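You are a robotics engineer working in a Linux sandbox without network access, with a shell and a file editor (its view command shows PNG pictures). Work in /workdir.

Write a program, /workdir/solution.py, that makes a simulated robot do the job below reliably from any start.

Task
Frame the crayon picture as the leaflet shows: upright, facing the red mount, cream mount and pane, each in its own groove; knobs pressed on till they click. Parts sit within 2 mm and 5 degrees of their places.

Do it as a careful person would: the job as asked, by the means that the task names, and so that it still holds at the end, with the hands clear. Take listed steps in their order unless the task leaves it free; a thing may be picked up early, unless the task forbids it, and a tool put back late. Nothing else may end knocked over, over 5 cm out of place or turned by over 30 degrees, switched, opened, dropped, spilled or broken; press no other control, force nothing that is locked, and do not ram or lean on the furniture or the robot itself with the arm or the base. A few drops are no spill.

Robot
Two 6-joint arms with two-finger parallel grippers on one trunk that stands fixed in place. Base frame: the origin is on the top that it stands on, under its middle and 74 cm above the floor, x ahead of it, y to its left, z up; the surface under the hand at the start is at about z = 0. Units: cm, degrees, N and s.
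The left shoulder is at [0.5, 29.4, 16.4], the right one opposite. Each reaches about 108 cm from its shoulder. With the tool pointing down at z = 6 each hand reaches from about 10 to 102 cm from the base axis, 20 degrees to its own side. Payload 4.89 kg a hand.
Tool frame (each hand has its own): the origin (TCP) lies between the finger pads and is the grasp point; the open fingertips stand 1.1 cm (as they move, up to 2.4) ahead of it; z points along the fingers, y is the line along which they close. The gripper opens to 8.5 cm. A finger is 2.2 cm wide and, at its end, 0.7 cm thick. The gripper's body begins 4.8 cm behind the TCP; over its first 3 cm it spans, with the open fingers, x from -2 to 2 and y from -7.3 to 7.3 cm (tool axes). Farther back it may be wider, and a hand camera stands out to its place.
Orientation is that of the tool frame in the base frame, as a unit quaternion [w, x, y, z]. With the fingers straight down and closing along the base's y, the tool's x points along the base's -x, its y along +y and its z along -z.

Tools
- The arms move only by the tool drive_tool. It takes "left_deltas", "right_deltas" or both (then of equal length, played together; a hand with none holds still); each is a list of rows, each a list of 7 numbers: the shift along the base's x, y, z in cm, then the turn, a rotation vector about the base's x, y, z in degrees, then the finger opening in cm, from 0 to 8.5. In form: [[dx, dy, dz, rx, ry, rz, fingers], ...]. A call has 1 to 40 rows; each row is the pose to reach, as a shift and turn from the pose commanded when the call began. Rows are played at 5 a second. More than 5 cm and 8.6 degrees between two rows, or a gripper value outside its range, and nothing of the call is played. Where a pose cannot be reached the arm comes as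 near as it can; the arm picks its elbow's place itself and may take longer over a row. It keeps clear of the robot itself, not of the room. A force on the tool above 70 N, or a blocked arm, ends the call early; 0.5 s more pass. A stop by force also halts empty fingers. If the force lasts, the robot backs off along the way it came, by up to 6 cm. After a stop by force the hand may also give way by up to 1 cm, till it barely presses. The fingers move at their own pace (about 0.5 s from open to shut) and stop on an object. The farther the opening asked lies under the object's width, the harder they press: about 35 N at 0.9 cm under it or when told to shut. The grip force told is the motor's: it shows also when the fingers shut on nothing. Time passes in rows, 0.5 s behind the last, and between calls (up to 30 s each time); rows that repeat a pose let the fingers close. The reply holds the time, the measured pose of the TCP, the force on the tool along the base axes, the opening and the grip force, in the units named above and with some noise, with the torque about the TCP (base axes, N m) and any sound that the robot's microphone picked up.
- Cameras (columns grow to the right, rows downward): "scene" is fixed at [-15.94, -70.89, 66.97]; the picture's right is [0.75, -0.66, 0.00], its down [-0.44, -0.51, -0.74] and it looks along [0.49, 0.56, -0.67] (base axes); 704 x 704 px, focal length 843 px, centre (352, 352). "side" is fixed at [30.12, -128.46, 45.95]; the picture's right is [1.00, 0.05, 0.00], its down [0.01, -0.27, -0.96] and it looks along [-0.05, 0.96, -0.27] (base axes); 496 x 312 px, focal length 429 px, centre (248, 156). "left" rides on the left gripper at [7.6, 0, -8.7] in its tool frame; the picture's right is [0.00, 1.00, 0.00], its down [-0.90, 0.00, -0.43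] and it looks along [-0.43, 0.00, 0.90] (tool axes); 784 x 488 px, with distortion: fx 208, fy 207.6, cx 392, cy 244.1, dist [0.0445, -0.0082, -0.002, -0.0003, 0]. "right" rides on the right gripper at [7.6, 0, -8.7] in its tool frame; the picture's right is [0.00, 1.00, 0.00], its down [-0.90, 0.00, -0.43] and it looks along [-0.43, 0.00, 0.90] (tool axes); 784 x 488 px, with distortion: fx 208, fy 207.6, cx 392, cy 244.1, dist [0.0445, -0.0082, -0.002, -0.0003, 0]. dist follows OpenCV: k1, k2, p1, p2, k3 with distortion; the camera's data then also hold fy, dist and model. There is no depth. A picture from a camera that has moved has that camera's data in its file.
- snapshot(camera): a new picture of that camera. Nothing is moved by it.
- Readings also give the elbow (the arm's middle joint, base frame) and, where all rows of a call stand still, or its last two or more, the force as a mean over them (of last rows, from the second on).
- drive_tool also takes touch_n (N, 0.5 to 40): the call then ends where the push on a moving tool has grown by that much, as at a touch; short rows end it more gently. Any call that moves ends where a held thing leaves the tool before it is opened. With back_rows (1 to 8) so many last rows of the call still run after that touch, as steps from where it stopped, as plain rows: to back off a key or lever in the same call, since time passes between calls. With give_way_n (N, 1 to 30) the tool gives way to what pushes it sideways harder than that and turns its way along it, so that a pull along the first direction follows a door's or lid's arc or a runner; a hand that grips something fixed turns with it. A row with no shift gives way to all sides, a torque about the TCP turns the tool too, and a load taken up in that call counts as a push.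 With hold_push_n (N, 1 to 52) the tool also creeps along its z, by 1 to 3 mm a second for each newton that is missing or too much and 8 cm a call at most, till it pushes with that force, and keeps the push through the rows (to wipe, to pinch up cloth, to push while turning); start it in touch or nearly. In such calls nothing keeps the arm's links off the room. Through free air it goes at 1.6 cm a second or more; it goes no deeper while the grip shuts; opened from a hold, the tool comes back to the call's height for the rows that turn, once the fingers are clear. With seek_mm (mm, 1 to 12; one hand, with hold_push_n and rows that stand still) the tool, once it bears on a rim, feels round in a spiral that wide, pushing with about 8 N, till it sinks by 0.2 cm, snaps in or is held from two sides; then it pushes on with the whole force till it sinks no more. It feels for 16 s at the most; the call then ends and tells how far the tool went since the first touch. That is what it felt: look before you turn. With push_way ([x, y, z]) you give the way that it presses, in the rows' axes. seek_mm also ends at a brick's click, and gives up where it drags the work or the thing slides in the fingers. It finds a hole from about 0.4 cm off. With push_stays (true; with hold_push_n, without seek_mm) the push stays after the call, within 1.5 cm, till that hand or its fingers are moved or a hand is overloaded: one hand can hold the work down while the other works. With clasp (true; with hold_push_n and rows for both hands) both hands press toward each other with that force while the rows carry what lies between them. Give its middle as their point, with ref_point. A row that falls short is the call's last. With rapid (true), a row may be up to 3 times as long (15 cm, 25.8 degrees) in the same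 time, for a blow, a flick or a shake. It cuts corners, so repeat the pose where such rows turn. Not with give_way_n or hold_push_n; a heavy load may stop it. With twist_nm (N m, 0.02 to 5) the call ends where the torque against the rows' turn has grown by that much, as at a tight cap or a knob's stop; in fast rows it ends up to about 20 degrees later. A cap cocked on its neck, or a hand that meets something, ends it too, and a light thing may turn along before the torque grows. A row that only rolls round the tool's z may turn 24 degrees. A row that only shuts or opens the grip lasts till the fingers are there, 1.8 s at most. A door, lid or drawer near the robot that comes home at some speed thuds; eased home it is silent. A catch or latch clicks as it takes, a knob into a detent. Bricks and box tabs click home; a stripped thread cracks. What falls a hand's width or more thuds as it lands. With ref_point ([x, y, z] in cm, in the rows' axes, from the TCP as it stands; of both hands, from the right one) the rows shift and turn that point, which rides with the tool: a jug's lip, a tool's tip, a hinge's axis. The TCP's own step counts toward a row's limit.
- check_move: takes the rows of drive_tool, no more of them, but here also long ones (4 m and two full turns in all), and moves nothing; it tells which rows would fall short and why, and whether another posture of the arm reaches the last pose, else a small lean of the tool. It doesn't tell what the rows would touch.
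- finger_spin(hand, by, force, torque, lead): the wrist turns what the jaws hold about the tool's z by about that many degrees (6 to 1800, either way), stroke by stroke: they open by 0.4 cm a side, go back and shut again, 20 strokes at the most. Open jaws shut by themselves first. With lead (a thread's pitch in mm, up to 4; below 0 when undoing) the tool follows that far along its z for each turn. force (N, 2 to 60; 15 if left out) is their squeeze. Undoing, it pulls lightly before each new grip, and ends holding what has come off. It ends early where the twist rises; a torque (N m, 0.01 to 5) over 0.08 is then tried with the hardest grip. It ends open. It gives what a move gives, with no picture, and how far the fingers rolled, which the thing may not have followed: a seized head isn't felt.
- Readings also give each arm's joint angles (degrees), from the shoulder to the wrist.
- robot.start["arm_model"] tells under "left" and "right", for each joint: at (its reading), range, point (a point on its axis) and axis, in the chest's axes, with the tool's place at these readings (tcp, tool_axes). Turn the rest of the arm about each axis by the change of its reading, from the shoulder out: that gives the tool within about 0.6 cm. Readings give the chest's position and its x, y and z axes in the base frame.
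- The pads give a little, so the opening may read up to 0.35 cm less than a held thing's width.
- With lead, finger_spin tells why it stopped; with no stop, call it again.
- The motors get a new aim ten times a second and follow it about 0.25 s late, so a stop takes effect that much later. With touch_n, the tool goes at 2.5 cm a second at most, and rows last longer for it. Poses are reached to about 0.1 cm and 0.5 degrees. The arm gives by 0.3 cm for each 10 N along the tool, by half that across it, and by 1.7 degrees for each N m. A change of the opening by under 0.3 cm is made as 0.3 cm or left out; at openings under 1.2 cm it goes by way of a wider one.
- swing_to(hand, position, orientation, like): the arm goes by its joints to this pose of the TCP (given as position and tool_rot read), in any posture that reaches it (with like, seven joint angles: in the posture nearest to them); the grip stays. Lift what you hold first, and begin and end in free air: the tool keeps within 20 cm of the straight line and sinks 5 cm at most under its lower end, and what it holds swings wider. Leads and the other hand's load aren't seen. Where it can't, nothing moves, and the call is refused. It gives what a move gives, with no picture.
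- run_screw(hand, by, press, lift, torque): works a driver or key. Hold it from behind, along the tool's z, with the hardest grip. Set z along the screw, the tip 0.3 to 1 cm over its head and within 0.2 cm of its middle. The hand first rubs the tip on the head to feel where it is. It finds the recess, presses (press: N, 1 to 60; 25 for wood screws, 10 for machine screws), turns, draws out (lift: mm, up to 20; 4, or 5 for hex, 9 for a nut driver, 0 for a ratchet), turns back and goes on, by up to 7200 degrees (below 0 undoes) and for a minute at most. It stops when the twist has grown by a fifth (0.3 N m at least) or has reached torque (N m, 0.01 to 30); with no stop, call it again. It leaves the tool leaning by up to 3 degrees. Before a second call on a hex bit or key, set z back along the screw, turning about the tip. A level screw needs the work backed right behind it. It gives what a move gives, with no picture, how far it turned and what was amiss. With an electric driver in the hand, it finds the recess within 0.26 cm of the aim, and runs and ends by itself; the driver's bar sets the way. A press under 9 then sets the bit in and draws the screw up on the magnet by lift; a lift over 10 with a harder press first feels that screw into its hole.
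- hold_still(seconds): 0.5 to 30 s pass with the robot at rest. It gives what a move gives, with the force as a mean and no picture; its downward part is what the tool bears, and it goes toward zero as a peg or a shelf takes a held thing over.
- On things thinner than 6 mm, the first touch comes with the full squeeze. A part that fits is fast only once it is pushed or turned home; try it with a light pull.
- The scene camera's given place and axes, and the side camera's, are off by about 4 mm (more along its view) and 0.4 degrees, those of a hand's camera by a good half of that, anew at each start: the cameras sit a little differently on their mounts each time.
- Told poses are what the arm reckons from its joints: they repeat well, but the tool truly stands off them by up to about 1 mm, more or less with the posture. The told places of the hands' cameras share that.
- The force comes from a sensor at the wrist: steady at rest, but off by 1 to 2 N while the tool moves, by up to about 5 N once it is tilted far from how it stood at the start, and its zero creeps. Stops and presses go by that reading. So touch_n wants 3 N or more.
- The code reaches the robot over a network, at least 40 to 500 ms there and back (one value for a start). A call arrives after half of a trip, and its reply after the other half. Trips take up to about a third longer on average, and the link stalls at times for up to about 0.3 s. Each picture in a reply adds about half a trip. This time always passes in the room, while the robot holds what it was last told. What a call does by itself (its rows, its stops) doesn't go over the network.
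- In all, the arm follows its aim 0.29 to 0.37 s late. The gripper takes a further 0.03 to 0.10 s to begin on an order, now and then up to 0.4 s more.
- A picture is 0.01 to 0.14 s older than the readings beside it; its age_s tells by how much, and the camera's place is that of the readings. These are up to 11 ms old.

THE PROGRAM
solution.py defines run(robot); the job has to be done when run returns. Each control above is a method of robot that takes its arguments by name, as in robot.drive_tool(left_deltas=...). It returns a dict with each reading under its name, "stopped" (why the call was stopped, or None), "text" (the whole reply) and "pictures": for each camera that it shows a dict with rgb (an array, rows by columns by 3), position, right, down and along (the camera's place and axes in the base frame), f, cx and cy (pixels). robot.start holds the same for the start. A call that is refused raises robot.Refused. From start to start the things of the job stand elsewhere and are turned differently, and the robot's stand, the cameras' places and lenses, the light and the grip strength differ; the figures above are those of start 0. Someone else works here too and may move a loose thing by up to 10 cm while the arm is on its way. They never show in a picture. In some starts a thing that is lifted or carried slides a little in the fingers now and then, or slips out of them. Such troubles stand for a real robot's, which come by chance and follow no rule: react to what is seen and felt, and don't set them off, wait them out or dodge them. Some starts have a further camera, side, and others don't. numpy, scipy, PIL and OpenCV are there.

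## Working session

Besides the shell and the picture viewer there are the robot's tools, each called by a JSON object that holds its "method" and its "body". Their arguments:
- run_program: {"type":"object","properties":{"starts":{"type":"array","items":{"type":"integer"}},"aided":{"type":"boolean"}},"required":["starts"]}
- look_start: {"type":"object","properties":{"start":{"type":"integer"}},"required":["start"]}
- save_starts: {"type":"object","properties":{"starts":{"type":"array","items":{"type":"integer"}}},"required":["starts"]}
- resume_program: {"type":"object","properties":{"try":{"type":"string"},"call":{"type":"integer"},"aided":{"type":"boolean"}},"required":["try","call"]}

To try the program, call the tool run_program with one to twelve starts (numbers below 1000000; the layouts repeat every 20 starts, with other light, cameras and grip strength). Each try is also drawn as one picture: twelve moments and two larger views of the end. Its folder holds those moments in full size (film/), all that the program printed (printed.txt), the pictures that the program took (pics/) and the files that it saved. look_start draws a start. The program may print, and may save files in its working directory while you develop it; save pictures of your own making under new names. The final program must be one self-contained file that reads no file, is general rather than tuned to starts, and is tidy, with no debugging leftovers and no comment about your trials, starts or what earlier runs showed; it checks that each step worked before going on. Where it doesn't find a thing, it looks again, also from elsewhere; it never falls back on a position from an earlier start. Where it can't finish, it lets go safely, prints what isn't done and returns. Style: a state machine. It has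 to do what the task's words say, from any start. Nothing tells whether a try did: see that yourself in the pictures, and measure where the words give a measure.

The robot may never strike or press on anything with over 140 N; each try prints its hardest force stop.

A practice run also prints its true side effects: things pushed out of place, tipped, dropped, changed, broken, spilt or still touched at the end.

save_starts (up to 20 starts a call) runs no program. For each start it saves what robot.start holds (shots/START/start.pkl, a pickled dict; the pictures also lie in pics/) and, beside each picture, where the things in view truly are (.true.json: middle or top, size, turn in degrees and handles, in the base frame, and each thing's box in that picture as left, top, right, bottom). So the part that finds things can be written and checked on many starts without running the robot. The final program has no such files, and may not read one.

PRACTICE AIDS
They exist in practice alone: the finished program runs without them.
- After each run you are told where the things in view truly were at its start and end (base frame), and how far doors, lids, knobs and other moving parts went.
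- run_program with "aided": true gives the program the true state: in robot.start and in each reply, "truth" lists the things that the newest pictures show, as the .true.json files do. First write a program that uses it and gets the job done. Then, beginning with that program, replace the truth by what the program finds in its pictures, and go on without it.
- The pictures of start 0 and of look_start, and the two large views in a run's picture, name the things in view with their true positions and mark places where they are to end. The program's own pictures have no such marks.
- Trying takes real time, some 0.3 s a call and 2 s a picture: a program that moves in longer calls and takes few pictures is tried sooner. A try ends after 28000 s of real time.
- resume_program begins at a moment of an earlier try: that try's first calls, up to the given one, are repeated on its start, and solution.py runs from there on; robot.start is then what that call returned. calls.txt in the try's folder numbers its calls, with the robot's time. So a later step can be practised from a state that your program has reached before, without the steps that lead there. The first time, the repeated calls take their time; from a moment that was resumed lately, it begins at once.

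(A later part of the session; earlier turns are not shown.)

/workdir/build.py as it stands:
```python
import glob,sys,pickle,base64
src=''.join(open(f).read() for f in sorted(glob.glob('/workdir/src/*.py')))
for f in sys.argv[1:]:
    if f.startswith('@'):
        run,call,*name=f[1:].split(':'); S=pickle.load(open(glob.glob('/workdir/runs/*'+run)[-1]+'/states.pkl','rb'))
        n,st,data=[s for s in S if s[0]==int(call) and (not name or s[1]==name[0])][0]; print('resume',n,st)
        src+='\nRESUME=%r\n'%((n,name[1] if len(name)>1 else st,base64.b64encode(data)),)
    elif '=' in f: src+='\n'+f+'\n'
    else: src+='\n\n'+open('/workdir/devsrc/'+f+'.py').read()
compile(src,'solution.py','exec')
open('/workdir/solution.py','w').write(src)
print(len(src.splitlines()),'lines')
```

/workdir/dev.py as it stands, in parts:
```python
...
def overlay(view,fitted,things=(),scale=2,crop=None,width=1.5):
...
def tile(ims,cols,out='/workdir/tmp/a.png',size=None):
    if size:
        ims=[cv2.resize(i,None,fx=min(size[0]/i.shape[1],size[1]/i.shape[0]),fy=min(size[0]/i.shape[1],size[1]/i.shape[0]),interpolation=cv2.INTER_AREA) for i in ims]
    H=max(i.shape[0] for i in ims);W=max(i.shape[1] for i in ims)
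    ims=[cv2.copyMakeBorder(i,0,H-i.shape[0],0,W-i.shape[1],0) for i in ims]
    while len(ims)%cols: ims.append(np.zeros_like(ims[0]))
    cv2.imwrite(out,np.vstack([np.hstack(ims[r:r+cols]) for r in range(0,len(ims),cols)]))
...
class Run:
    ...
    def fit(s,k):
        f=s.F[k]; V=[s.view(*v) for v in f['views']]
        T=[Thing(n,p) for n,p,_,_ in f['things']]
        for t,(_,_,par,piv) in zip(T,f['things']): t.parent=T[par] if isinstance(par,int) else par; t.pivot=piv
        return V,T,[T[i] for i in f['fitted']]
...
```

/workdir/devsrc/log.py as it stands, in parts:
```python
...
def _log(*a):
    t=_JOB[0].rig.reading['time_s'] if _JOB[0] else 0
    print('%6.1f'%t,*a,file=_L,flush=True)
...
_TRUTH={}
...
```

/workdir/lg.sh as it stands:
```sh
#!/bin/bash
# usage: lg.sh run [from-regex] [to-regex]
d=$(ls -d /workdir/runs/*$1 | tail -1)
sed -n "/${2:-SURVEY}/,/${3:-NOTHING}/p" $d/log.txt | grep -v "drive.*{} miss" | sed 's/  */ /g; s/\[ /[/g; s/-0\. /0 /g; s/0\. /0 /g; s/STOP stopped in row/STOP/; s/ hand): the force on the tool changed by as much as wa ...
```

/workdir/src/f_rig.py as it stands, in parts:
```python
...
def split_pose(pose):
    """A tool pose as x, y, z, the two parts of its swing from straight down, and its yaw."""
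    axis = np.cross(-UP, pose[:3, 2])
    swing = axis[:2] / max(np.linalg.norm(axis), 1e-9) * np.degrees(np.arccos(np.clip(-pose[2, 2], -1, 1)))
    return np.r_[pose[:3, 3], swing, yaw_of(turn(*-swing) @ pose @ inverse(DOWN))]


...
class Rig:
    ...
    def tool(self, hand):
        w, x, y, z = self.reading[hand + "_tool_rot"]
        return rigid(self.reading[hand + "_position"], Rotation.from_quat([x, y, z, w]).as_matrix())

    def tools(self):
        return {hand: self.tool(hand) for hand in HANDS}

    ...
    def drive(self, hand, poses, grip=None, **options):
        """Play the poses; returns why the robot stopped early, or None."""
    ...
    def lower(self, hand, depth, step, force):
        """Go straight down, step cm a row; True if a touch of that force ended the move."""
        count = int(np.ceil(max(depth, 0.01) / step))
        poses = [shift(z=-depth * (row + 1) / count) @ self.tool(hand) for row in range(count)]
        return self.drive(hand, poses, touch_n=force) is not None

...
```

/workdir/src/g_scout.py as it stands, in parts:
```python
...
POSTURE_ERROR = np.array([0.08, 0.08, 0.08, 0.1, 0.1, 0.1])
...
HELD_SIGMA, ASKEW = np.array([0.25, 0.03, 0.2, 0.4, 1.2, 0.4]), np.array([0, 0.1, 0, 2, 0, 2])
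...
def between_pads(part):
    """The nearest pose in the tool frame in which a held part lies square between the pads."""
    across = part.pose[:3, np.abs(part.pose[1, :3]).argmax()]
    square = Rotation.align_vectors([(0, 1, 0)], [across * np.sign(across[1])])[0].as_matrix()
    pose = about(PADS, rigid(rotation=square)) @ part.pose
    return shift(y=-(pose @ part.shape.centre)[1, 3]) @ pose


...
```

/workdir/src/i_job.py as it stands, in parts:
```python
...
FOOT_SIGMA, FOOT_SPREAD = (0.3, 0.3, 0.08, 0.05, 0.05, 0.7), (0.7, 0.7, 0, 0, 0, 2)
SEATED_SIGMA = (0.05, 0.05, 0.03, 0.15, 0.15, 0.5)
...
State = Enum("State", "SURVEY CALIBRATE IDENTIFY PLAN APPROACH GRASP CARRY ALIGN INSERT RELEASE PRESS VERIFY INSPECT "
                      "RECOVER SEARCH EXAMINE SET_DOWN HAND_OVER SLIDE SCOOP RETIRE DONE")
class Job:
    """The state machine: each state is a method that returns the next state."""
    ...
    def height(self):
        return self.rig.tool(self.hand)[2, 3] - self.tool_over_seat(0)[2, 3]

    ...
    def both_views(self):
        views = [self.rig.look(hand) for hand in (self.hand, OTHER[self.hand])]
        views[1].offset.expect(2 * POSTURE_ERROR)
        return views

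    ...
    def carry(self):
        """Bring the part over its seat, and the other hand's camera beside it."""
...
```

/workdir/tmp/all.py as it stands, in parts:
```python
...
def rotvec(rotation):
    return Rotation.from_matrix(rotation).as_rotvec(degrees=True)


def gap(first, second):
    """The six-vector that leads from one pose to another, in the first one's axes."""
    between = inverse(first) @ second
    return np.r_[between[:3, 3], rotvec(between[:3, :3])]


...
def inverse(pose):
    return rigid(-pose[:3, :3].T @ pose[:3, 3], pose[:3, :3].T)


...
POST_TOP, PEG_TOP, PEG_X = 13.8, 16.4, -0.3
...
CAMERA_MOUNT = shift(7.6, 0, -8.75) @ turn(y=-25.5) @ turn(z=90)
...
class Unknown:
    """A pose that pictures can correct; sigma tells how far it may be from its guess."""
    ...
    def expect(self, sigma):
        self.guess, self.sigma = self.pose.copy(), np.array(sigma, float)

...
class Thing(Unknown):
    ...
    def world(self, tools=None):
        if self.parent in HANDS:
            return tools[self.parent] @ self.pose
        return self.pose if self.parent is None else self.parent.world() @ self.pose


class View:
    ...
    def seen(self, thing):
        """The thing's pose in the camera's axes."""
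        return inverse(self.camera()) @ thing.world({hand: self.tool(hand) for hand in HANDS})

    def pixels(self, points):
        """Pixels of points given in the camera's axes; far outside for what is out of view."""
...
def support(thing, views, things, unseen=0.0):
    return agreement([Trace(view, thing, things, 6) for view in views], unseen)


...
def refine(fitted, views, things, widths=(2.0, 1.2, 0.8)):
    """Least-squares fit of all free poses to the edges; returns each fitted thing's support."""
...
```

```bash
cd /workdir && W=220 ./lg.sh 030_start128 "INSERT" | grep -v "fit#.*\(foot\|board\|leaflet\)" | head -110
```

```text
 596.3 == INSERT rail right call 231 cpu 2
 600.7 drive right {'touch_n': 12} rel [0.02 0.01 1.94 0.23 -0.59 0.3 ] F [0.5 0.4 2.3] open 3.60 
 602.8 drive right {'touch_n': 12} rel [0 0.05 1.35 -0.05 -0.35 0.19] F [0.6 0.6 -0.7] open 3.60 STOP 6 (right) touch
 602.8 == RELEASE rail right call 233 cpu 2
 608.1 == VERIFY rail right call 236 cpu 2
 608.1 fit#6 rail [1, 2] 0.30 moved [0.01 0.06 0.01 -0.02 -0.01 -0.46]
 608.1 fit#8 rail [1, 2] 0.42 moved [0 0.06 -0.05 -0.03 -0.61 1.6 ]
 608.1 fit#10 rail [1, 2] 0.38 moved [0.07 0.12 -0.02 -0.14 0.1 -0.43]
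 608.1 !! TROUBLE the rail is not where it was
 608.1 == RECOVER rail right call 238 cpu 5
 608.1 == SEARCH rail right call 238 cpu 5
 673.8 fit#63 rail [3, 4, 5, 6, 7, 8, 9] 0.49 moved [0.01 0.07 0.05 3.21 -0.67 0.34]
 673.8 fit#65 rail [3, 4, 5, 6, 7, 8, 9] 0.28 moved [0.03 0.07 0 2.24 -0.17 0.27]
 673.8 fit#67 rail [3, 4, 5, 6, 7, 8, 9] 0.32 moved [-0.01 -0.06 -0.06 -0.38 -0.62 0.39]
 673.8 fit#69 rail [3, 4, 5, 6, 7, 8, 9] 0.18 moved [-0.1 0.08 0.02 0.8 0.2 0.9 ]
 673.8 fit#71 rail [3, 4, 5, 6, 7, 8, 9] 0.23 moved [0.08 0.04 0.02 0.61 0.51 0.15]
 673.8 fit#73 rail [3, 4, 5, 6, 7, 8, 9] 0.43 moved [-0.22 0.01 0.01 1.14 0.18 -0.23]
 673.8 fit#75 rail [3, 4, 5, 6, 7, 8, 9] 0.49 moved [0.32 -0.04 0.03 -1.71 -0.18 -0.1 ]
 673.8 fit#77 rail [3, 4, 5, 6, 7, 8, 9] 0.01 moved [0.01 0.06 -0.17 -1.44 0.77 -0.57]
 720.4 fit#80 rail [10, 11, 12] 0.80 moved [0 -0.02 0.6 4.67 -4.28 0.02]
 720.4 fit#83 rail [10, 11, 12] 0.80 moved [-0.05 -0.07 -0.07 -3.67 -0.47 0.02]
 720.4 fit#85 rail [10, 11, 12] 0.80 moved [0 0 0 0.04 0 0 ]
 720.4 FOUND rail [30.83 6.45 16.99] z axis [-0.11 -0.07 0.99] y axis [-0.71 0.7 -0.03] [([30.8, 6.4, 17.0], 45.0, 8)]
 720.4 misfit rail [-0.42 0.13 1.27 -1.9 -7.37 0.43]
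 720.4 == PLAN rail right call 263 cpu 120
 720.4 plan left rail grasp [0 0 1.7 0 0 0 ] open 6.0 direct True
 720.4 == APPROACH rail left call 263 cpu 120
 746.2 fit#87 rail [13] 0.79 moved [0.03 -0.02 -0.07 0.21 -0.4 0.16]
 751.0 drive left {'touch_n': 5} miss [0.1 0.01 -0.05 -0.1 0.32 -0.15] F [-1.1 -1.4 -0.3] open 6.01 
 754.6 == GRASP rail left call 271 cpu 121
 761.1 drive left {'touch_n': 15} rel [-0.37 0.12 3.14 -2.08 -8.2 0.19] F [-1.3 -1.7 -2.7] open 3.60 
 763.5 == CARRY rail left call 275 cpu 121
 772.0 == ALIGN rail left call 278 cpu 122
 772.0 fit#97 rail [16, 17] 0.80 moved [-0.14 -0.01 -0.07 0.02 2.97 0.08]
 772.0 fit#100 rail [16, 17] 0.43 moved [0.35 0.01 0.04 -0.01 2.89 -0.02]
 772.0 joint#101 [16, 17] foot 0.72 [0.05 -0.2 -0.05 0 0 -0.47] | rail 0.71 [0 0 -0.01 -0.11 -0.08 0 ] | post 0.27 [0.03 0.01 0 -0.03 0.05 0.06] | post 0.39 [0 -0.01 0.01 0.03 0.01 0 ] off [-0.15 0.08 -0.1 -0.01 0.12 0.0
 776.9 drive left {'touch_n': 6} rel [-0.02 -0.01 5. 0.02 0.19 0.21] F [-1.3 -2.6 -2.3] open 3.56 
 776.9 fit#107 rail [18, 19] 0.79 moved [0 -0.01 0.01 0.11 0.05 0.09]
 776.9 fit#110 rail [18, 19] 0.45 moved [0.46 0 0.14 0.03 -0.06 0.03]
 776.9 joint#111 [18, 19] foot 0.76 [0.06 -0.08 -0.03 0 0 -0.09] | rail 0.79 [0 0 0 0.08 0 0.01] | post 0.27 [0 0 0 0.01 -0.01 0.04] | post 0.37 [-0.01 -0.01 0.01 0.02 -0.01 0.01] off [-0.12 0.12 0.02 -0.04 -0.02 0.11]
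 784.2 drive left {'touch_n': 3} rel [0.02 0.02 3. -0.24 0.25 0.2 ] F [-0.5 -1.6 -1.3] open 3.56 
 784.2 == INSERT rail left call 285 cpu 126
 788.3 drive left {'touch_n': 12} rel [0.04 0.01 1.81 -0.19 0.35 0.2 ] F [-1. -2.1 -0.9] open 3.56 
 790.7 drive left {'touch_n': 12} rel [0.01 -0.08 0.7 -0.45 0.95 0.24] F [-0.8 -0.7 8.2] open 3.60 
 793.3 drive left {'touch_n': 12} rel [0.04 -0.08 0.69 -0.41 0.44 0.45] F [-0.9 -1.1 1.5] open 3.60 STOP 9 (left) touch
 793.3 == RELEASE rail left call 288 cpu 126
 797.6 == VERIFY rail left call 290 cpu 126
 797.6 fit#116 rail [20, 21] 0.59 moved [-0.12 -0.15 0.04 0.01 0.11 -0.05]
 797.6 fit#118 rail [20, 21] 0.48 moved [-0.03 -0.2 -0.1 -0.02 0.66 0.6 ]
 797.6 fit#120 rail [20, 21] 0.26 moved [0.04 0.06 0.11 -0.24 0.95 0.65]
 797.6 misfit rail [-0.12 -0.15 0.04 0.01 0.11 -0.05]
 797.6 == PLAN left call 292 cpu 129
 797.6 plan right knob grasp [0 0 2.54 0 0 60 ] open 4.6 direct True
 797.6 == APPROACH knob right call 292 cpu 135
 814.2 fit#126 knob [22] 0.81 moved [-0.05 -0.01 0 0 0 0 ]
 819.3 drive right {'touch_n': 5} miss [0.03 -0.02 -0.05 0.24 -0.52 0.35] F [0.7 0.2 -0.2] open 4.56 
 821.6 == GRASP knob right call 299 cpu 136
 828.0 drive right {'touch_n': 15} rel [-36.78 -15.32 -12.59 0 -0.09 -159.22] F [1.3 0.2 -1.2] open 2.16 
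 829.8 == CARRY knob right call 303 cpu 136
 843.2 == ALIGN knob right call 306 cpu 137
 843.2 fit#136 knob [25, 26] 0.82 moved [-0.05 0 0.04 0 0 0 ]
 843.2 fit#139 knob [25, 26] 0.43 moved [-0.11 0 0 0 0 0 ]
 843.2 joint#140 [25, 26] foot 0.84 [0.01 -0.01 0 0.01 0.01 0 ] | knob 0.80 [0 -0.01 -0.03 0 0 0 ] | post 0.65 [-0.01 0.03 0 0.01 0.01 0.12] | post 0.77 [-0.01 0.02 0 -0.02 0 -0.05] | rail 0.56 [0.02 -0.03 0 0 0 0.27] of
 853.2 drive right {'touch_n': 3} rel [0.05 -0.03 1.61 0.04 -0.06 0.16] F [0.9 0.7 -0.7] open 2.16 
 854.5 == INSERT knob right call 313 cpu 139
 858.9 drive right {'touch_n': 10} rel [-0.04 -0.03 0.42 0.04 -0.06 0.16] F [0.4 0.2 -0.9] open 2.16 
 862.2 drive right {'touch_n': 10} rel [-0.01 0.02 0.13 -0.11 -0.12 0.16] F [1.1 0.4 0.5] open 2.16 STOP 12 (right) touch
 862.2 == RELEASE knob right call 315 cpu 140
 866.5 == PRESS knob right call 317 cpu 140
 872.5 drive right {'touch_n': 5} miss [-0.05 -0.02 -0.91 0 0 0 ] F [0.7 0.8 0.4] open 0.00 STOP 18 (right) touch
 875.0 drive right {'hold_push_n': 32, 'push_way': [0, 0, -1]} miss [-0.18 0.06 0.1 -0.05 -0.77 0.15] F [3. 2.2 32.6] open 0.00 ['heard: snap']
 877.8 == VERIFY knob right call 321 cpu 140
 877.8 fit#145 knob [27, 28] 0.41 moved [-0.01 0.03 -0.02 0 0 0 ]
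 877.8 fit#147 knob [27, 28] 0.50 moved [-0.01 0.07 -0.03 0 0 0 ]
 877.8 fit#149 knob [27, 28] 0.23 moved [-0.11 0.09 -0.06 0 0 0 ]
 877.8 misfit knob [-0.01 0.07 1.17 0 0 0 ]
 877.8 !! TROUBLE the knob is not in its place
 877.8 == RECOVER knob right call 323 cpu 141
 877.8 == SEARCH knob right call 323 cpu 141
 954.7 fit#205 knob [29, 30, 31, 32, 33, 34, 35] 0.60 moved [-0.23 -0.09 -0.04 1.39 1.27 0.22]
 954.7 fit#207 knob [29, 30, 31, 32, 33, 34, 35] 0.84 moved [-0.18 0.19 -0.02 -0.36 0.22 -0.13]
 954.7 fit#209 knob [29, 30, 31, 32, 33, 34, 35] 0.00 moved [-0.14 -0.09 0.02 0.56 -0.07 0 ]
 954.7 fit#211 knob [29, 30, 31, 32, 33, 34, 35] 0.40 moved [-0.17 0.1 0.09 0.14 0.34 -0.07]
 954.7 fit#213 knob [29, 30, 31, 32, 33, 34, 35] 0.00 moved [-0.23 -0.04 -0.11 0.07 -0.28 -0.31]
 954.7 fit#215 knob [29, 30, 31, 32, 33, 34, 35] 0.34 moved [-0.07 -0.08 0.08 -1.06 -1.49 0.53]
 954.7 fit#217 knob [29, 30, 31, 32, 33, 34, 35] 0.35 moved [-0.14 -0.05 0.07 -1.83 -0.41 0 ]
 954.7 fit#219 knob [29, 30, 31, 32, 33, 34, 35] 0.00 moved [0.07 0.06 -0.03 0.06 -0.1 0.01]
 999.1 fit#222 knob [36, 37, 38] 0.76 moved [0.04 -0.01 0.04 -3.4 1.96 0.05]
 999.1 fit#225 knob [36, 37, 38] 0.64 moved [0.03 0.01 0.28 -1.27 -0.22 -0.06]
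 999.1 fit#228 knob [36, 37, 38] 0.45 moved [0.03 0.03 0.01 7.27 -3.76 -0.04]
 999.1 fit#231 knob [36, 37, 38] 0.47 moved [0.01 0.06 0.02 -9.9 4.15 0.11]
 999.1 fit#234 knob [36, 37, 38] 0.50 moved [0.02 0.03 0.05 5.39 -1.38 0.05]
 999.1 fit#237 knob [36, 37, 38] 0.45 moved [-0.01 0.06 -0.02 -0.45 -4.68 -0.01]
 999.1 fit#240 knob [36, 37, 38] 0.58 moved [-0.03 -0.07 0.21 -5.83 0.2 0 ]
 999.1 fit#243 knob [36, 37, 38] 0.45 moved [-0.02 0.05 -0.04 -2.2 -1.88 0.09]
 999.1 fit#246 knob [36, 37, 38] 0.55 moved [0.01 -0.05 0.08 -6.11 4.8 -0.08]
 999.1 fit#249 knob [36, 37, 38] 0.49 moved [-0.1 -0.11 0.14 -0.87 -2.57 0.01]
 999.1 fit#252 knob [36, 37, 38] 0.46 moved [-0.04 -0.04 0.03 8.29 0.19 0.01]
 999.1 fit#255 knob [36, 37, 38] 0.47 moved [0.04 -0.04 0.02 5.85 0.29 -0.06]
 999.1 fit#258 knob [36, 37, 38] 0.50 moved [0 0 0 5.05 4.35 0.12]
 999.1 fit#261 knob [36, 37, 38] 0.46 moved [0.01 0.01 0 5.32 3.19 0.01]
 999.1 FOUND knob [38.24 13.87 17.37] z axis [0.03 0.06 1. ] y axis [0 1. -0.06] [([38.2, 13.8, 17.3], -15.0, 3), ([23.3, -31.0, 2.7], -85.0, 0)]
 999.1 misfit knob [0.59 0.55 0.03 -3.13 2.32 0 ]
 999.1 == PLAN knob right call 349 cpu 210
 999.1 plan left knob grasp [0 0 2.54 0 0 60 ] open 4.6 direct True
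 999.1 == APPROACH knob left call 349 cpu 212
1012.6 fit#263 knob [39] 0.82 moved [0.05 -0.06 0.01 0 0 0 ]
1017.6 drive left {'touch_n': 5} miss [-0.03 -0.05 0.05 -0.13 -0.03 -0.12] F [-0.8 -0.8 0.1] open 4.56 
1019.7 == GRASP knob left call 356 cpu 213
1026.1 drive left {'touch_n': 15} rel [-0.11 0.66 1.97 -3.86 -0.56 15.42] F [0.3 -1.3 -3. ] open 2.16 
```

View /workdir/runs/030_start128/film.png

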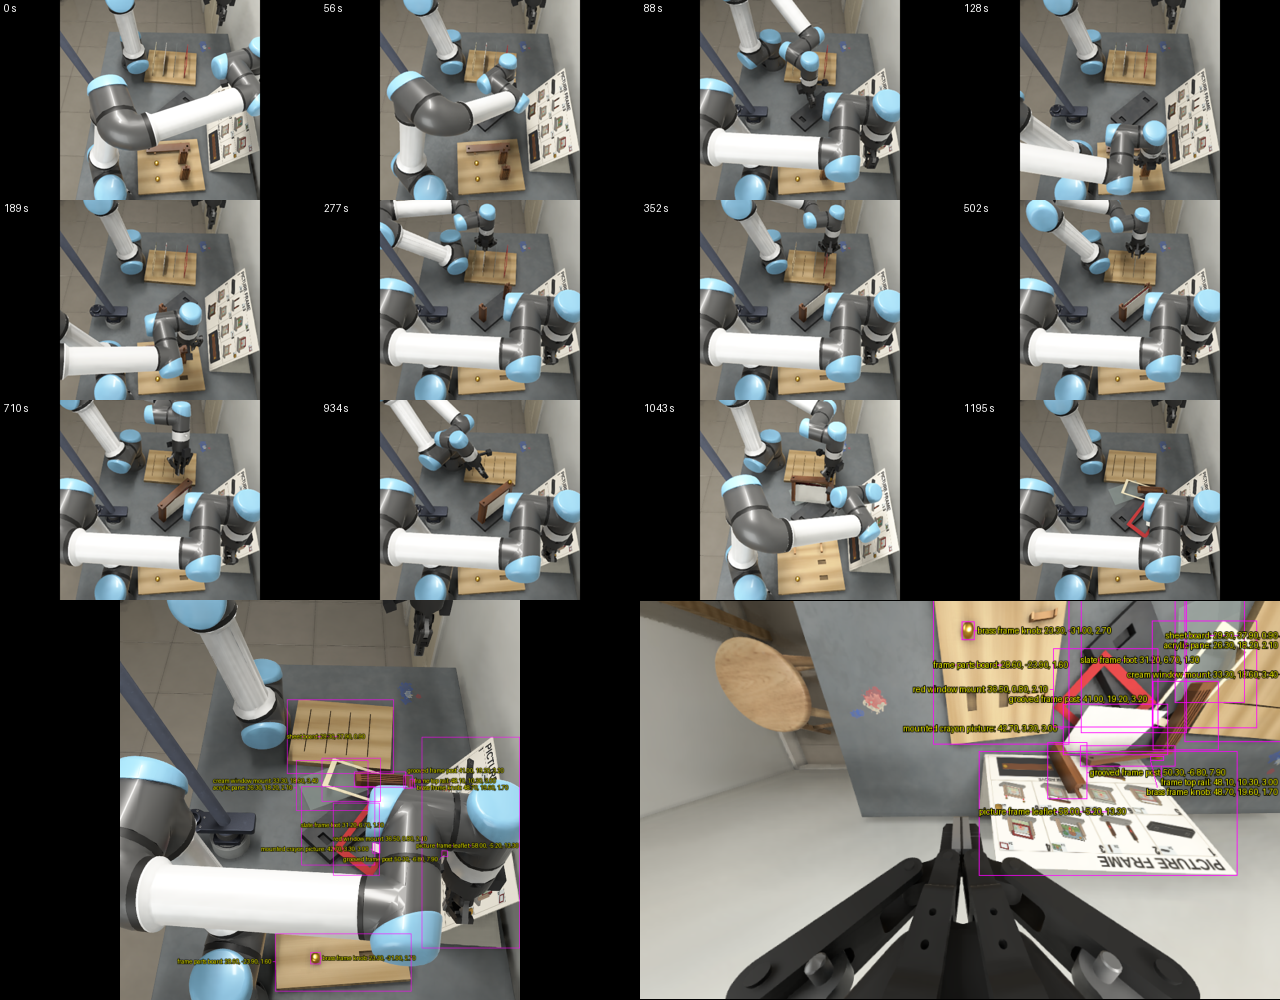

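```bash
cd /workdir && cat > tmp/l2.py <<'E'
from dev import *
R=Run('028_start128'); V,T,F=R.fit(222)
tile([overlay(v,F,T,3,'auto') for v in V],2,size=(900,900))
for v in V: print(v.hand,split_pose(v.tools[v.hand]),[round(support(p,[v],T),2) for p in F],gap(np.eye(4),v.offset.pose),gap(CAMERA_MOUNT,v.mount.pose))
def rel():
    foot,rail,a,b=F; W=rail.world(V[0].tools); out=[]
    for p in (a,b):
        tip=carry(inverse(W)@p.world(),(PEG_X,0,PEG_TOP)); out.append(tip)
    return np.array(out).round(3).tolist()
print(rel())
P0=[t.pose.copy() for t in F]; O0=V[1].offset.pose.copy()
for vs in (V,V[:1],V[1:]):
  for s in (1,4):
    for t,p in zip(F,P0): t.pose=p.copy()
    V[1].offset.pose=O0.copy(); V[1].offset.expect(2*POSTURE_ERROR)
    F[0].expect(FOOT_SIGMA); F[1].expect(HELD_SIGMA*s)
    for t in F[2:]: t.expect(np.array(SEATED_SIGMA)*s)
    print(len(vs),vs[0].hand,s,np.round(refine(F,vs,T,(2,1.2,0.8,0.8)),2),rel())
E
./py tmp/l2.py
```

```text
right [31.3    6.73  21.88   0.013  0.189 45.075] [0.0, 0.7, 0.0, 0.0] [0. 0. 0. 0. 0. 0.] [-0.123 -0.063  0.064 -0.245  0.247  0.208]
left [ 26.35   20.35   33.19  -13.597 -39.469 -13.796] [0.9, 0.85, 0.8, 0.72] [ 0.009  0.066 -0.063  0.017  0.112 -0.112] [-0.197 -0.213  0.233  0.135  0.102  0.033]
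[[-9.411, 0.166, -2.395], [9.13, 0.094, -2.401]]
2 right 1 [0.91 0.78 0.8  0.72] [[-9.432, 0.129, -2.424], [9.107, 0.072, -2.416]]
2 right 4 [0.91 0.79 0.8  0.74] [[-9.434, 0.117, -2.431], [9.134, 0.091, -2.422]]
1 right 1 [0.   0.71 0.   0.  ] [[-9.392, 0.184, -2.47], [9.148, 0.079, -2.247]]
1 right 4 [0.   0.71 0.   0.  ] [[-9.385, 0.211, -2.494], [9.154, 0.091, -2.198]]
1 left 1 [0.91 0.85 0.8  0.72] [[-9.437, 0.115, -2.431], [9.113, 0.05, -2.445]]
1 left 4 [0.91 0.85 0.8  0.74] [[-9.443, 0.097, -2.44], [9.14, 0.055, -2.463]]
```

View /workdir/tmp/a.png

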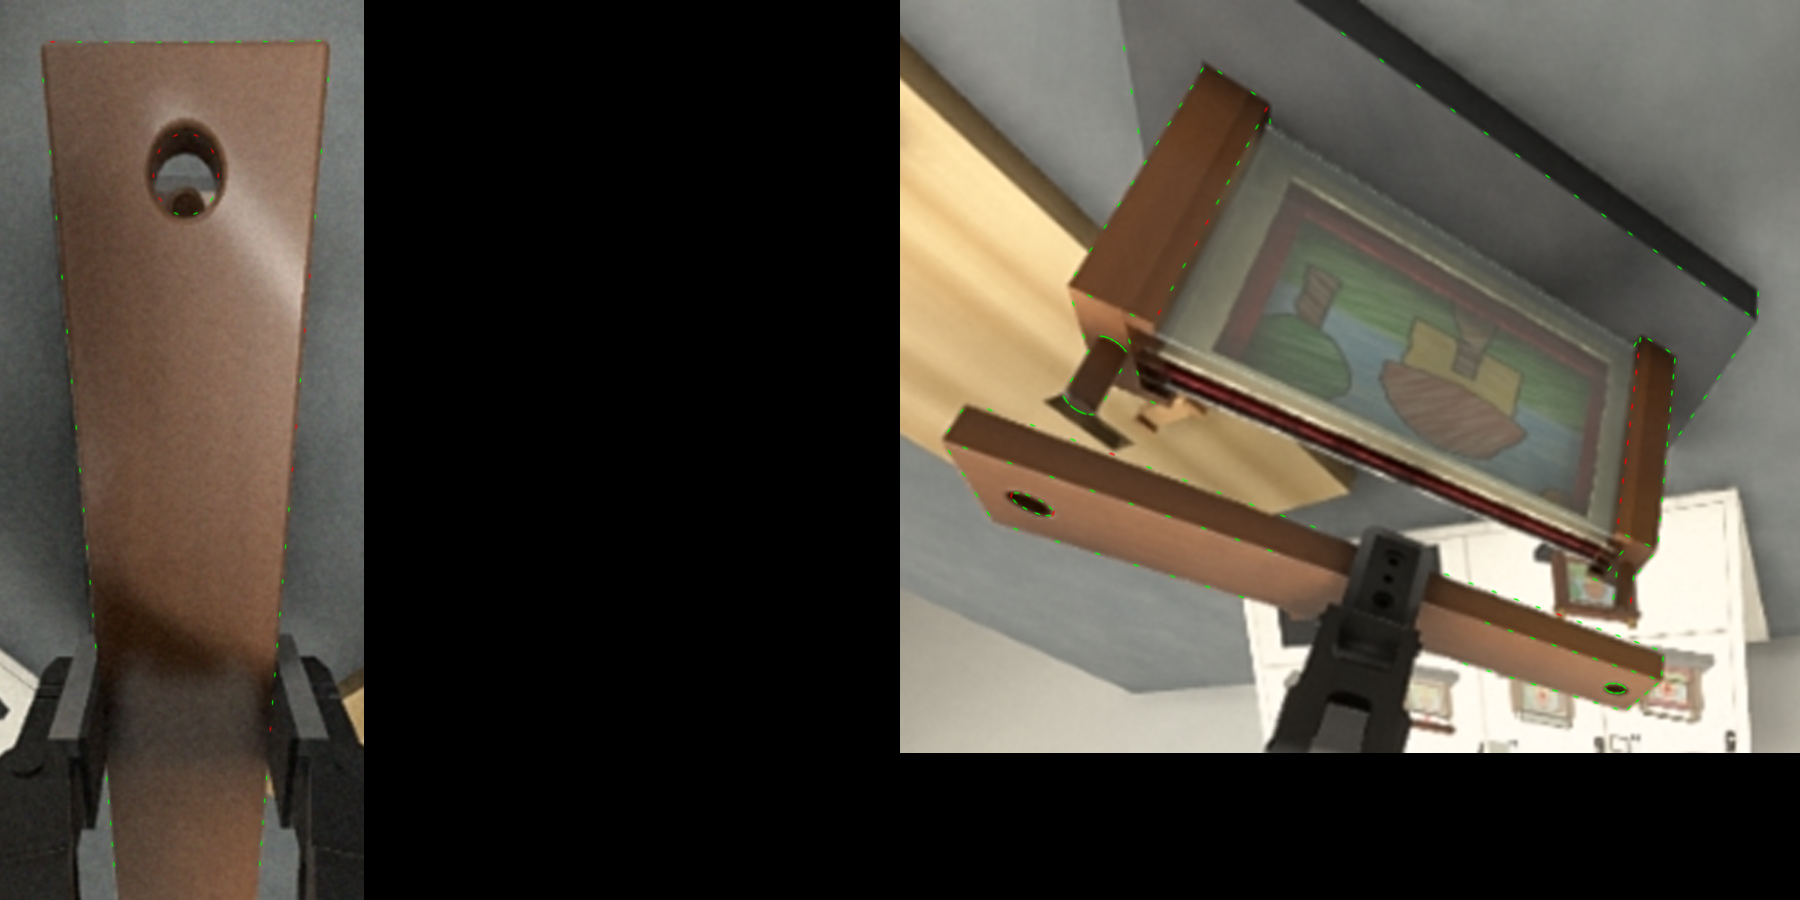

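```bash
cd /workdir && cat > devsrc/x3.py <<'E'
def _ins(self):
    rig,hand=self.rig,self.hand
    for h in (3.0,2.75,2.6,2.45,2.3,2.15):
        rig.lower(hand,self.height()-h,0.08,12)
        rig.drive(hand,[rig.tool(hand)]*3,touch_n=30)
        _log('T',rig.reading[hand+'_wrist_torque'])
        if h in (3.0,2.6,2.15):
            views=self.both_views(); near=self.frame.parts[:2]; F=[self.frame.foot,self.part]+near; P=[t.pose.copy() for t in F]
            F[0].expect(FOOT_SIGMA); F[1].expect(HELD_SIGMA)
            for t in near: t.expect(np.array(SEATED_SIGMA)*3)
            refine(F,views,rig.things)
            W=self.part.world(rig.tools()); _log('pegs',[carry(inverse(W)@p.world(),(PEG_X,0,PEG_TOP)).round(3) for p in near],[(t['name'],t['centre'],t['yaw'],t['tilt']) for t in _TRUTH.values() if 'post' in t['name'] or 'rail' in t['name']])
            for t,p in zip(F,P): t.pose=p
    return State.DONE
Job.insert=_ins
E
python3 build.py log x3 @028_start128:231:insert
```

```text
resume 231 insert
2453 lines
```

{"method": "resume_program", "body": {"try": "028_start128", "call": 231, "aided": true}}

```text
start 128: the program ran to its end; ended at 622 s after 18 calls; force stops 0; side effects: frame rail is still touched; picture: runs/031_start128/film.png
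truly, at the start (base frame, cm): slate frame foot middle [31.2, 6.7, 1.3], turned 45.0 degrees; grooved frame post middle [34.5, -22.3, 8.8], turned -85.0 degrees; grooved frame post middle [35.2, -29.8, 8.8], turned -85.0 degrees; frame top rail middle [27.9, -16.0, 3.3], turned 5.0 degrees; mounted crayon picture middle [25.3, 38.3, 6.7], turned -95.0 degrees; red window mount middle [37.8, 37.3, 6.6], turned -95.0 degrees; cream window mount middle [19.2, 38.7, 6.6], turned -95.0 degrees; acrylic pane middle [31.5, 37.8, 6.6], turned -95.0 degrees; brass frame knob middle [22.6, -23.5, 2.7], turned -85.0 degrees; brass frame knob middle [23.3, -31.0, 2.7], turned -85.0 degrees; picture frame leaflet middle [57.5, -5.2, 13.3], turned -91.0 degrees; sheet board middle [29.4, 37.9, 0.9], turned -95.0 degrees
truly, at the end (base frame, cm): slate frame foot middle [31.2, 6.7, 1.3], turned 45.0 degrees; grooved frame post middle [37.6, 13.0, 9.4], turned -135.0 degrees; grooved frame post middle [24.8, 0.3, 9.4], turned 45.0 degrees; frame top rail middle [31.1, 6.8, 18.0], turned 45.0 degrees; mounted crayon picture middle [31.9, 5.9, 8.7], turned -135.0 degrees; red window mount middle [31.5, 6.4, 8.7], turned -135.0 degrees; cream window mount middle [31.0, 6.9, 8.7], turned -135.0 degrees; acrylic pane middle [30.5, 7.4, 8.7], turned -135.0 degrees; brass frame knob middle [22.6, -23.5, 2.7], turned -85.0 degrees; brass frame knob middle [23.3, -31.0, 2.7], turned -85.0 degrees; picture frame leaflet middle [57.5, -5.2, 13.3], turned -91.0 degrees; frame parts board middle [28.6, -23.9, 1.6], turned -85.0 degrees; sheet board middle [29.3, 37.9, 0.9], turned -95.0 degrees
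mounted 6 clicks 0
```

```bash
cd /workdir && W=420 ./lg.sh 031_start128 "" | head -0; sed 's/  */ /g' runs/031_start128/log.txt | cut -c1-330; cat > tmp/l2.py <<'E'
from dev import *
R=Run('031_start128'); ims=[]
for k in range(3):
    V,T,F=R.fit(k); v=V[1]
    for p in F[2:]:
        c=v.pixels(carry(v.seen(p),(PEG_X,0,PEG_TOP))); ims.append(overlay(v,F[1:],T,8,(c[0]-35,c[1]-35,c[0]+35,c[1]+35)))
    ims.append(overlay(V[0],F[1:],T,6,(345,60,440,155)))
tile(ims,3,size=(480,480))
E
./py tmp/l2.py
```

```text
 597.7 drive right {'touch_n': 12} rel [ 0.02 -0.01 2.94 0.13 0.08 0.3 ] F [ 0.5 0.6 -1.1] open 3.60 
 599.4 drive right {'touch_n': 30} rel [ 0.02 -0.01 2.94 0.13 0.08 0.3 ] F [ 0.9 0.9 -1. ] open 3.60 
 599.4 T [-0.1, 0.13, 0.01]
 599.4 joint#0 [0, 1] foot 0.80 [ 0.03 -0.2 -0.02 -0. -0. -0.02] | rail 0.75 [-0. -0.01 -0.02 -0.06 -0.05 0.1 ] | post 0.79 [-0.03 0.02 0. -0.04 -0.05 -0.08] | post 0.73 [ 0.03 -0. 0. 0. -0.02 0.37] off [-0.04 -0. -0.02 0.05 -0.05 -0.12]
 599.4 pegs [array([-9.3 , -0.12, -0.35]), array([ 9.25, -0.21, -0.39])] [('grooved frame post', [37.6, 13.0, 9.4], -135.0, 0), ('grooved frame post', [24.9, 0.3, 9.4], 45.0, 0), ('frame top rail', [31.1, 6.8, 18.7], 45.0, 0)]
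 603.0 drive right {'touch_n': 12} rel [ 0.01 -0. 2.8 0.13 0.08 0.3 ] F [ 0.6 0.8 -0.8] open 3.60 
 604.8 drive right {'touch_n': 30} rel [ 0.01 -0. 2.81 0.13 0.08 0.3 ] F [ 0.4 0.7 -0.9] open 3.60 
 604.8 T [-0.09, 0.06, 0.0]
 606.5 drive right {'touch_n': 12} rel [0.02 0. 2.58 0.13 0.08 0.3 ] F [ 0.9 0.5 -1. ] open 3.60 
 608.3 drive right {'touch_n': 30} rel [0.02 0. 2.58 0.13 0.08 0.3 ] F [ 1.1 0.6 -1. ] open 3.60 
 608.3 T [-0.06, 0.16, 0.0]
 608.3 joint#1 [2, 3] foot 0.77 [ 0.02 -0.17 -0.02 -0. -0. -0.05] | rail 0.77 [ 0.03 -0.01 0.03 -0.04 -0.37 -0.21] | post 0.77 [ 0. 0.02 -0. -0.09 -0.06 0.11] | post 0.74 [ 0.06 -0.02 -0. 0.04 0.04 0.29] off [ 0.01 0.01 -0. 0.06 -0.08 -0.1 ]
 608.3 pegs [array([-9.26, -0.03, 0.1 ]), array([ 9.23, -0.21, -0.03])] [('grooved frame post', [37.6, 13.0, 9.4], -135.0, 0), ('grooved frame post', [24.9, 0.3, 9.4], 45.0, 0), ('frame top rail', [31.1, 6.8, 18.4], 45.0, 0)]
 611.9 drive right {'touch_n': 12} rel [ 0.04 0. 2.48 0.15 -0.18 0.3 ] F [0.9 0. 0.1] open 3.60 
 613.6 drive right {'touch_n': 30} rel [ 0.04 0. 2.48 0.15 -0.18 0.3 ] F [ 0.6 -0.1 0.2] open 3.60 
 613.6 T [0.08, 0.02, 0.01]
 615.3 drive right {'touch_n': 12} rel [ 0. -0.01 2.35 0.06 -0.39 0.19] F [0.8 0.6 2.4] open 3.60 
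 617.1 drive right {'touch_n': 30} rel [ 0. -0.01 2.35 0.06 -0.39 0.19] F [1.1 0.5 2.2] open 3.60 
 617.1 T [0.19, -0.1, 0.01]
 618.8 drive right {'touch_n': 12} rel [ 0.05 -0.01 2.23 0.06 -0.39 0.19] F [0.8 0.2 2.8] open 3.60 
 620.5 drive right {'touch_n': 30} rel [ 0.05 -0.01 2.22 0.06 -0.39 0.19] F [0.8 0.2 2.7] open 3.60 
 620.5 T [0.2, -0.12, 0.01]
 620.5 joint#2 [4, 5] foot 0.77 [ 0.01 -0.17 -0.02 -0. -0. -0. ] | rail 0.78 [ 0.02 -0.01 0.03 0. -1.34 -0.11] | post 0.77 [ 0.01 0.05 -0.02 -0.18 -0.07 -0.21] | post 0.73 [ 0.05 -0.01 0.01 0.01 0.01 0.68] off [ 0.02 0. 0.03 0.05 -0.06 -0.13]
 620.5 pegs [array([-9.3 , -0.01, 0.67]), array([ 9.2 , -0.19, 0.1 ])] [('grooved frame post', [37.6, 13.0, 9.4], -135.0, 0), ('grooved frame post', [24.8, 0.3, 9.4], 45.0, 0), ('frame top rail', [31.1, 6.8, 18.0], 45.0, 2)]
```

View /workdir/tmp/a.png

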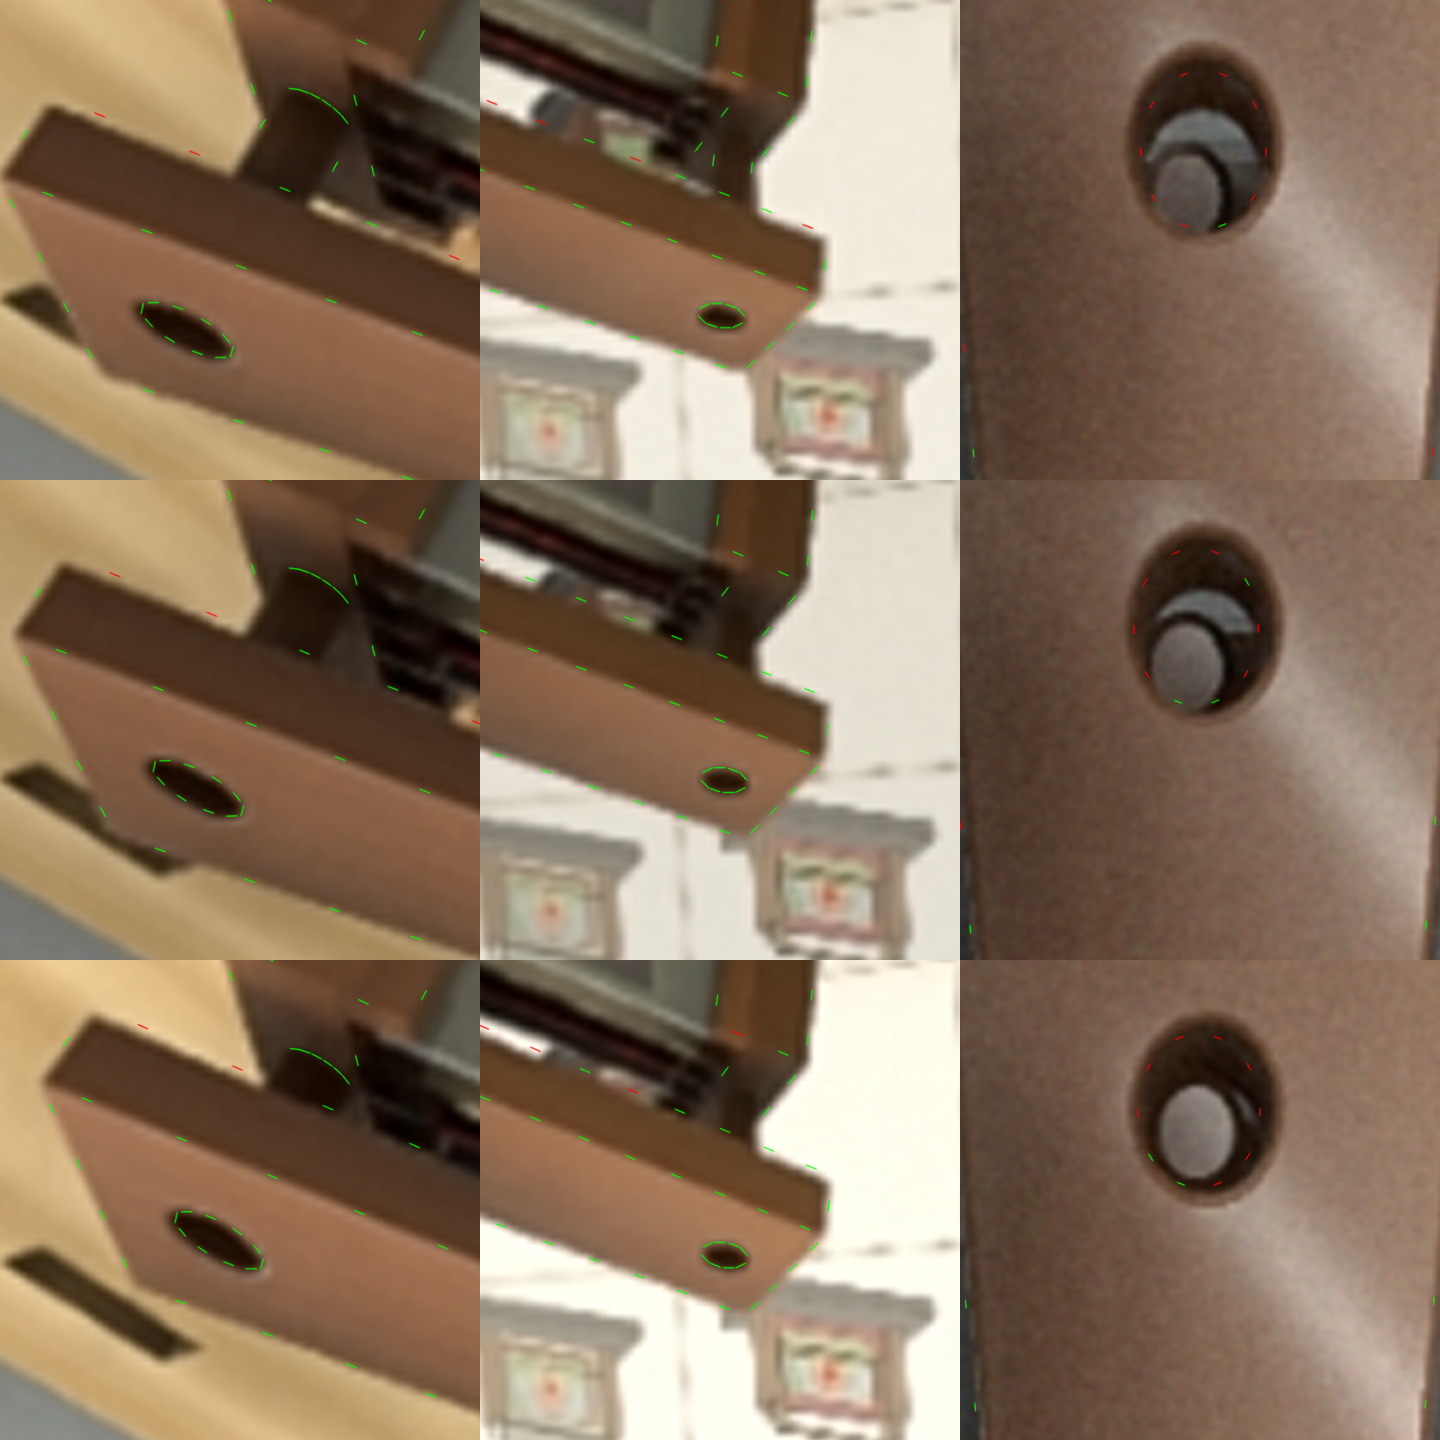

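```bash
cd /workdir && cat > tmp/l2.py <<'E'
from dev import *
ims=[]
for run,k in (('028_start128',222),('031_start128',0),('031_start128',1)):
    V,T,F=Run(run).fit(k); v=V[1]; rail=F[1]
    for p in F[2:]:
        c=v.pixels(carry(v.seen(rail),(np.sign(carry(inverse(rail.world(v.tools))@p.world(),(0,0,0))[0])*9,0,0.7))); ims.append(overlay(v,F[1:],T,8,(c[0]-35,c[1]-35,c[0]+35,c[1]+35)))
    ims.append(overlay(V[0],F[1:],T,6,(345,60,440,155)))
    v.offset=Unknown(np.eye(4)); b=rail.pose.copy(); rail.pivot=np.eye(4)
    print(run,split_pose(v.tools['left']),split_pose(v.tools['right']),'in hand',split_pose(inverse(b)))
    rail.pose=between_pads(rail); b=rail.pose.copy()
    rail.expect((1,1,1,3,3,3)); print(' rail',refine([rail],[v],T,(3,2,1.2,0.8,0.8)),gap(b,rail.pose),split_pose(inverse(rail.pose)))
    F[0].expect((1,1,1,3,3,3)); print(' foot',refine([F[0]]+F[2:],[v],T,(3,2,1.2,0.8,0.8)),F[0].pose[:3,3],rotvec(F[0].pose[:3,:3]))
tile(ims,3,size=(480,480))
E
./py tmp/l2.py
```

```text
028_start128 [ 26.35   20.35   33.19  -13.597 -39.469 -13.796] [31.3    6.73  21.88   0.062  0.15  45.134] in hand [-0.036  0.01   1.883 -0.118 -0.012 -0.151]
 rail [0.8530315195683583] [-0.007 -0.058 -0.016  0.197 -0.179  0.085] [-0.023  0.065  1.899 -0.197  0.167 -0.085]
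 foot [0.9034547435535292, 0.8034758352627326, 0.7174687498698351] [31.179  6.693 -0.067] [ 0.124 -0.149 44.887]
031_start128 [ 26.37   20.34   33.17  -13.603 -39.47  -13.799] [31.11   6.73  19.82  -0.044  0.106 45.134] in hand [-0.037  0.023  1.868 -0.175  0.04  -0.047]
 rail [0.8393515223291264] [ 0.037 -0.03  -0.102  0.256  0.391 -0.751] [-0.088  0.038  1.969 -0.254 -0.352  0.751]
 foot [0.9036153040093722, 0.7900203816713396, 0.7215566757430849] [31.211  6.698 -0.097] [ 0.142 -0.003 44.836]
031_start128 [ 26.37   20.34   33.17  -13.603 -39.47  -13.799] [31.1    6.74  19.46  -0.044  0.106 45.134] in hand [ 0.001  0.02   1.916 -0.161  0.361 -0.364]
 rail [0.8384050130221208] [ 0.043 -0.04  -0.058  0.305  0.496 -0.496] [-0.06   0.05   1.973 -0.306 -0.137  0.495]
 foot [0.9037901398005403, 0.7739942218879647, 0.7317156701479521] [31.188  6.712 -0.063] [ 0.195  0.016 44.849]
```

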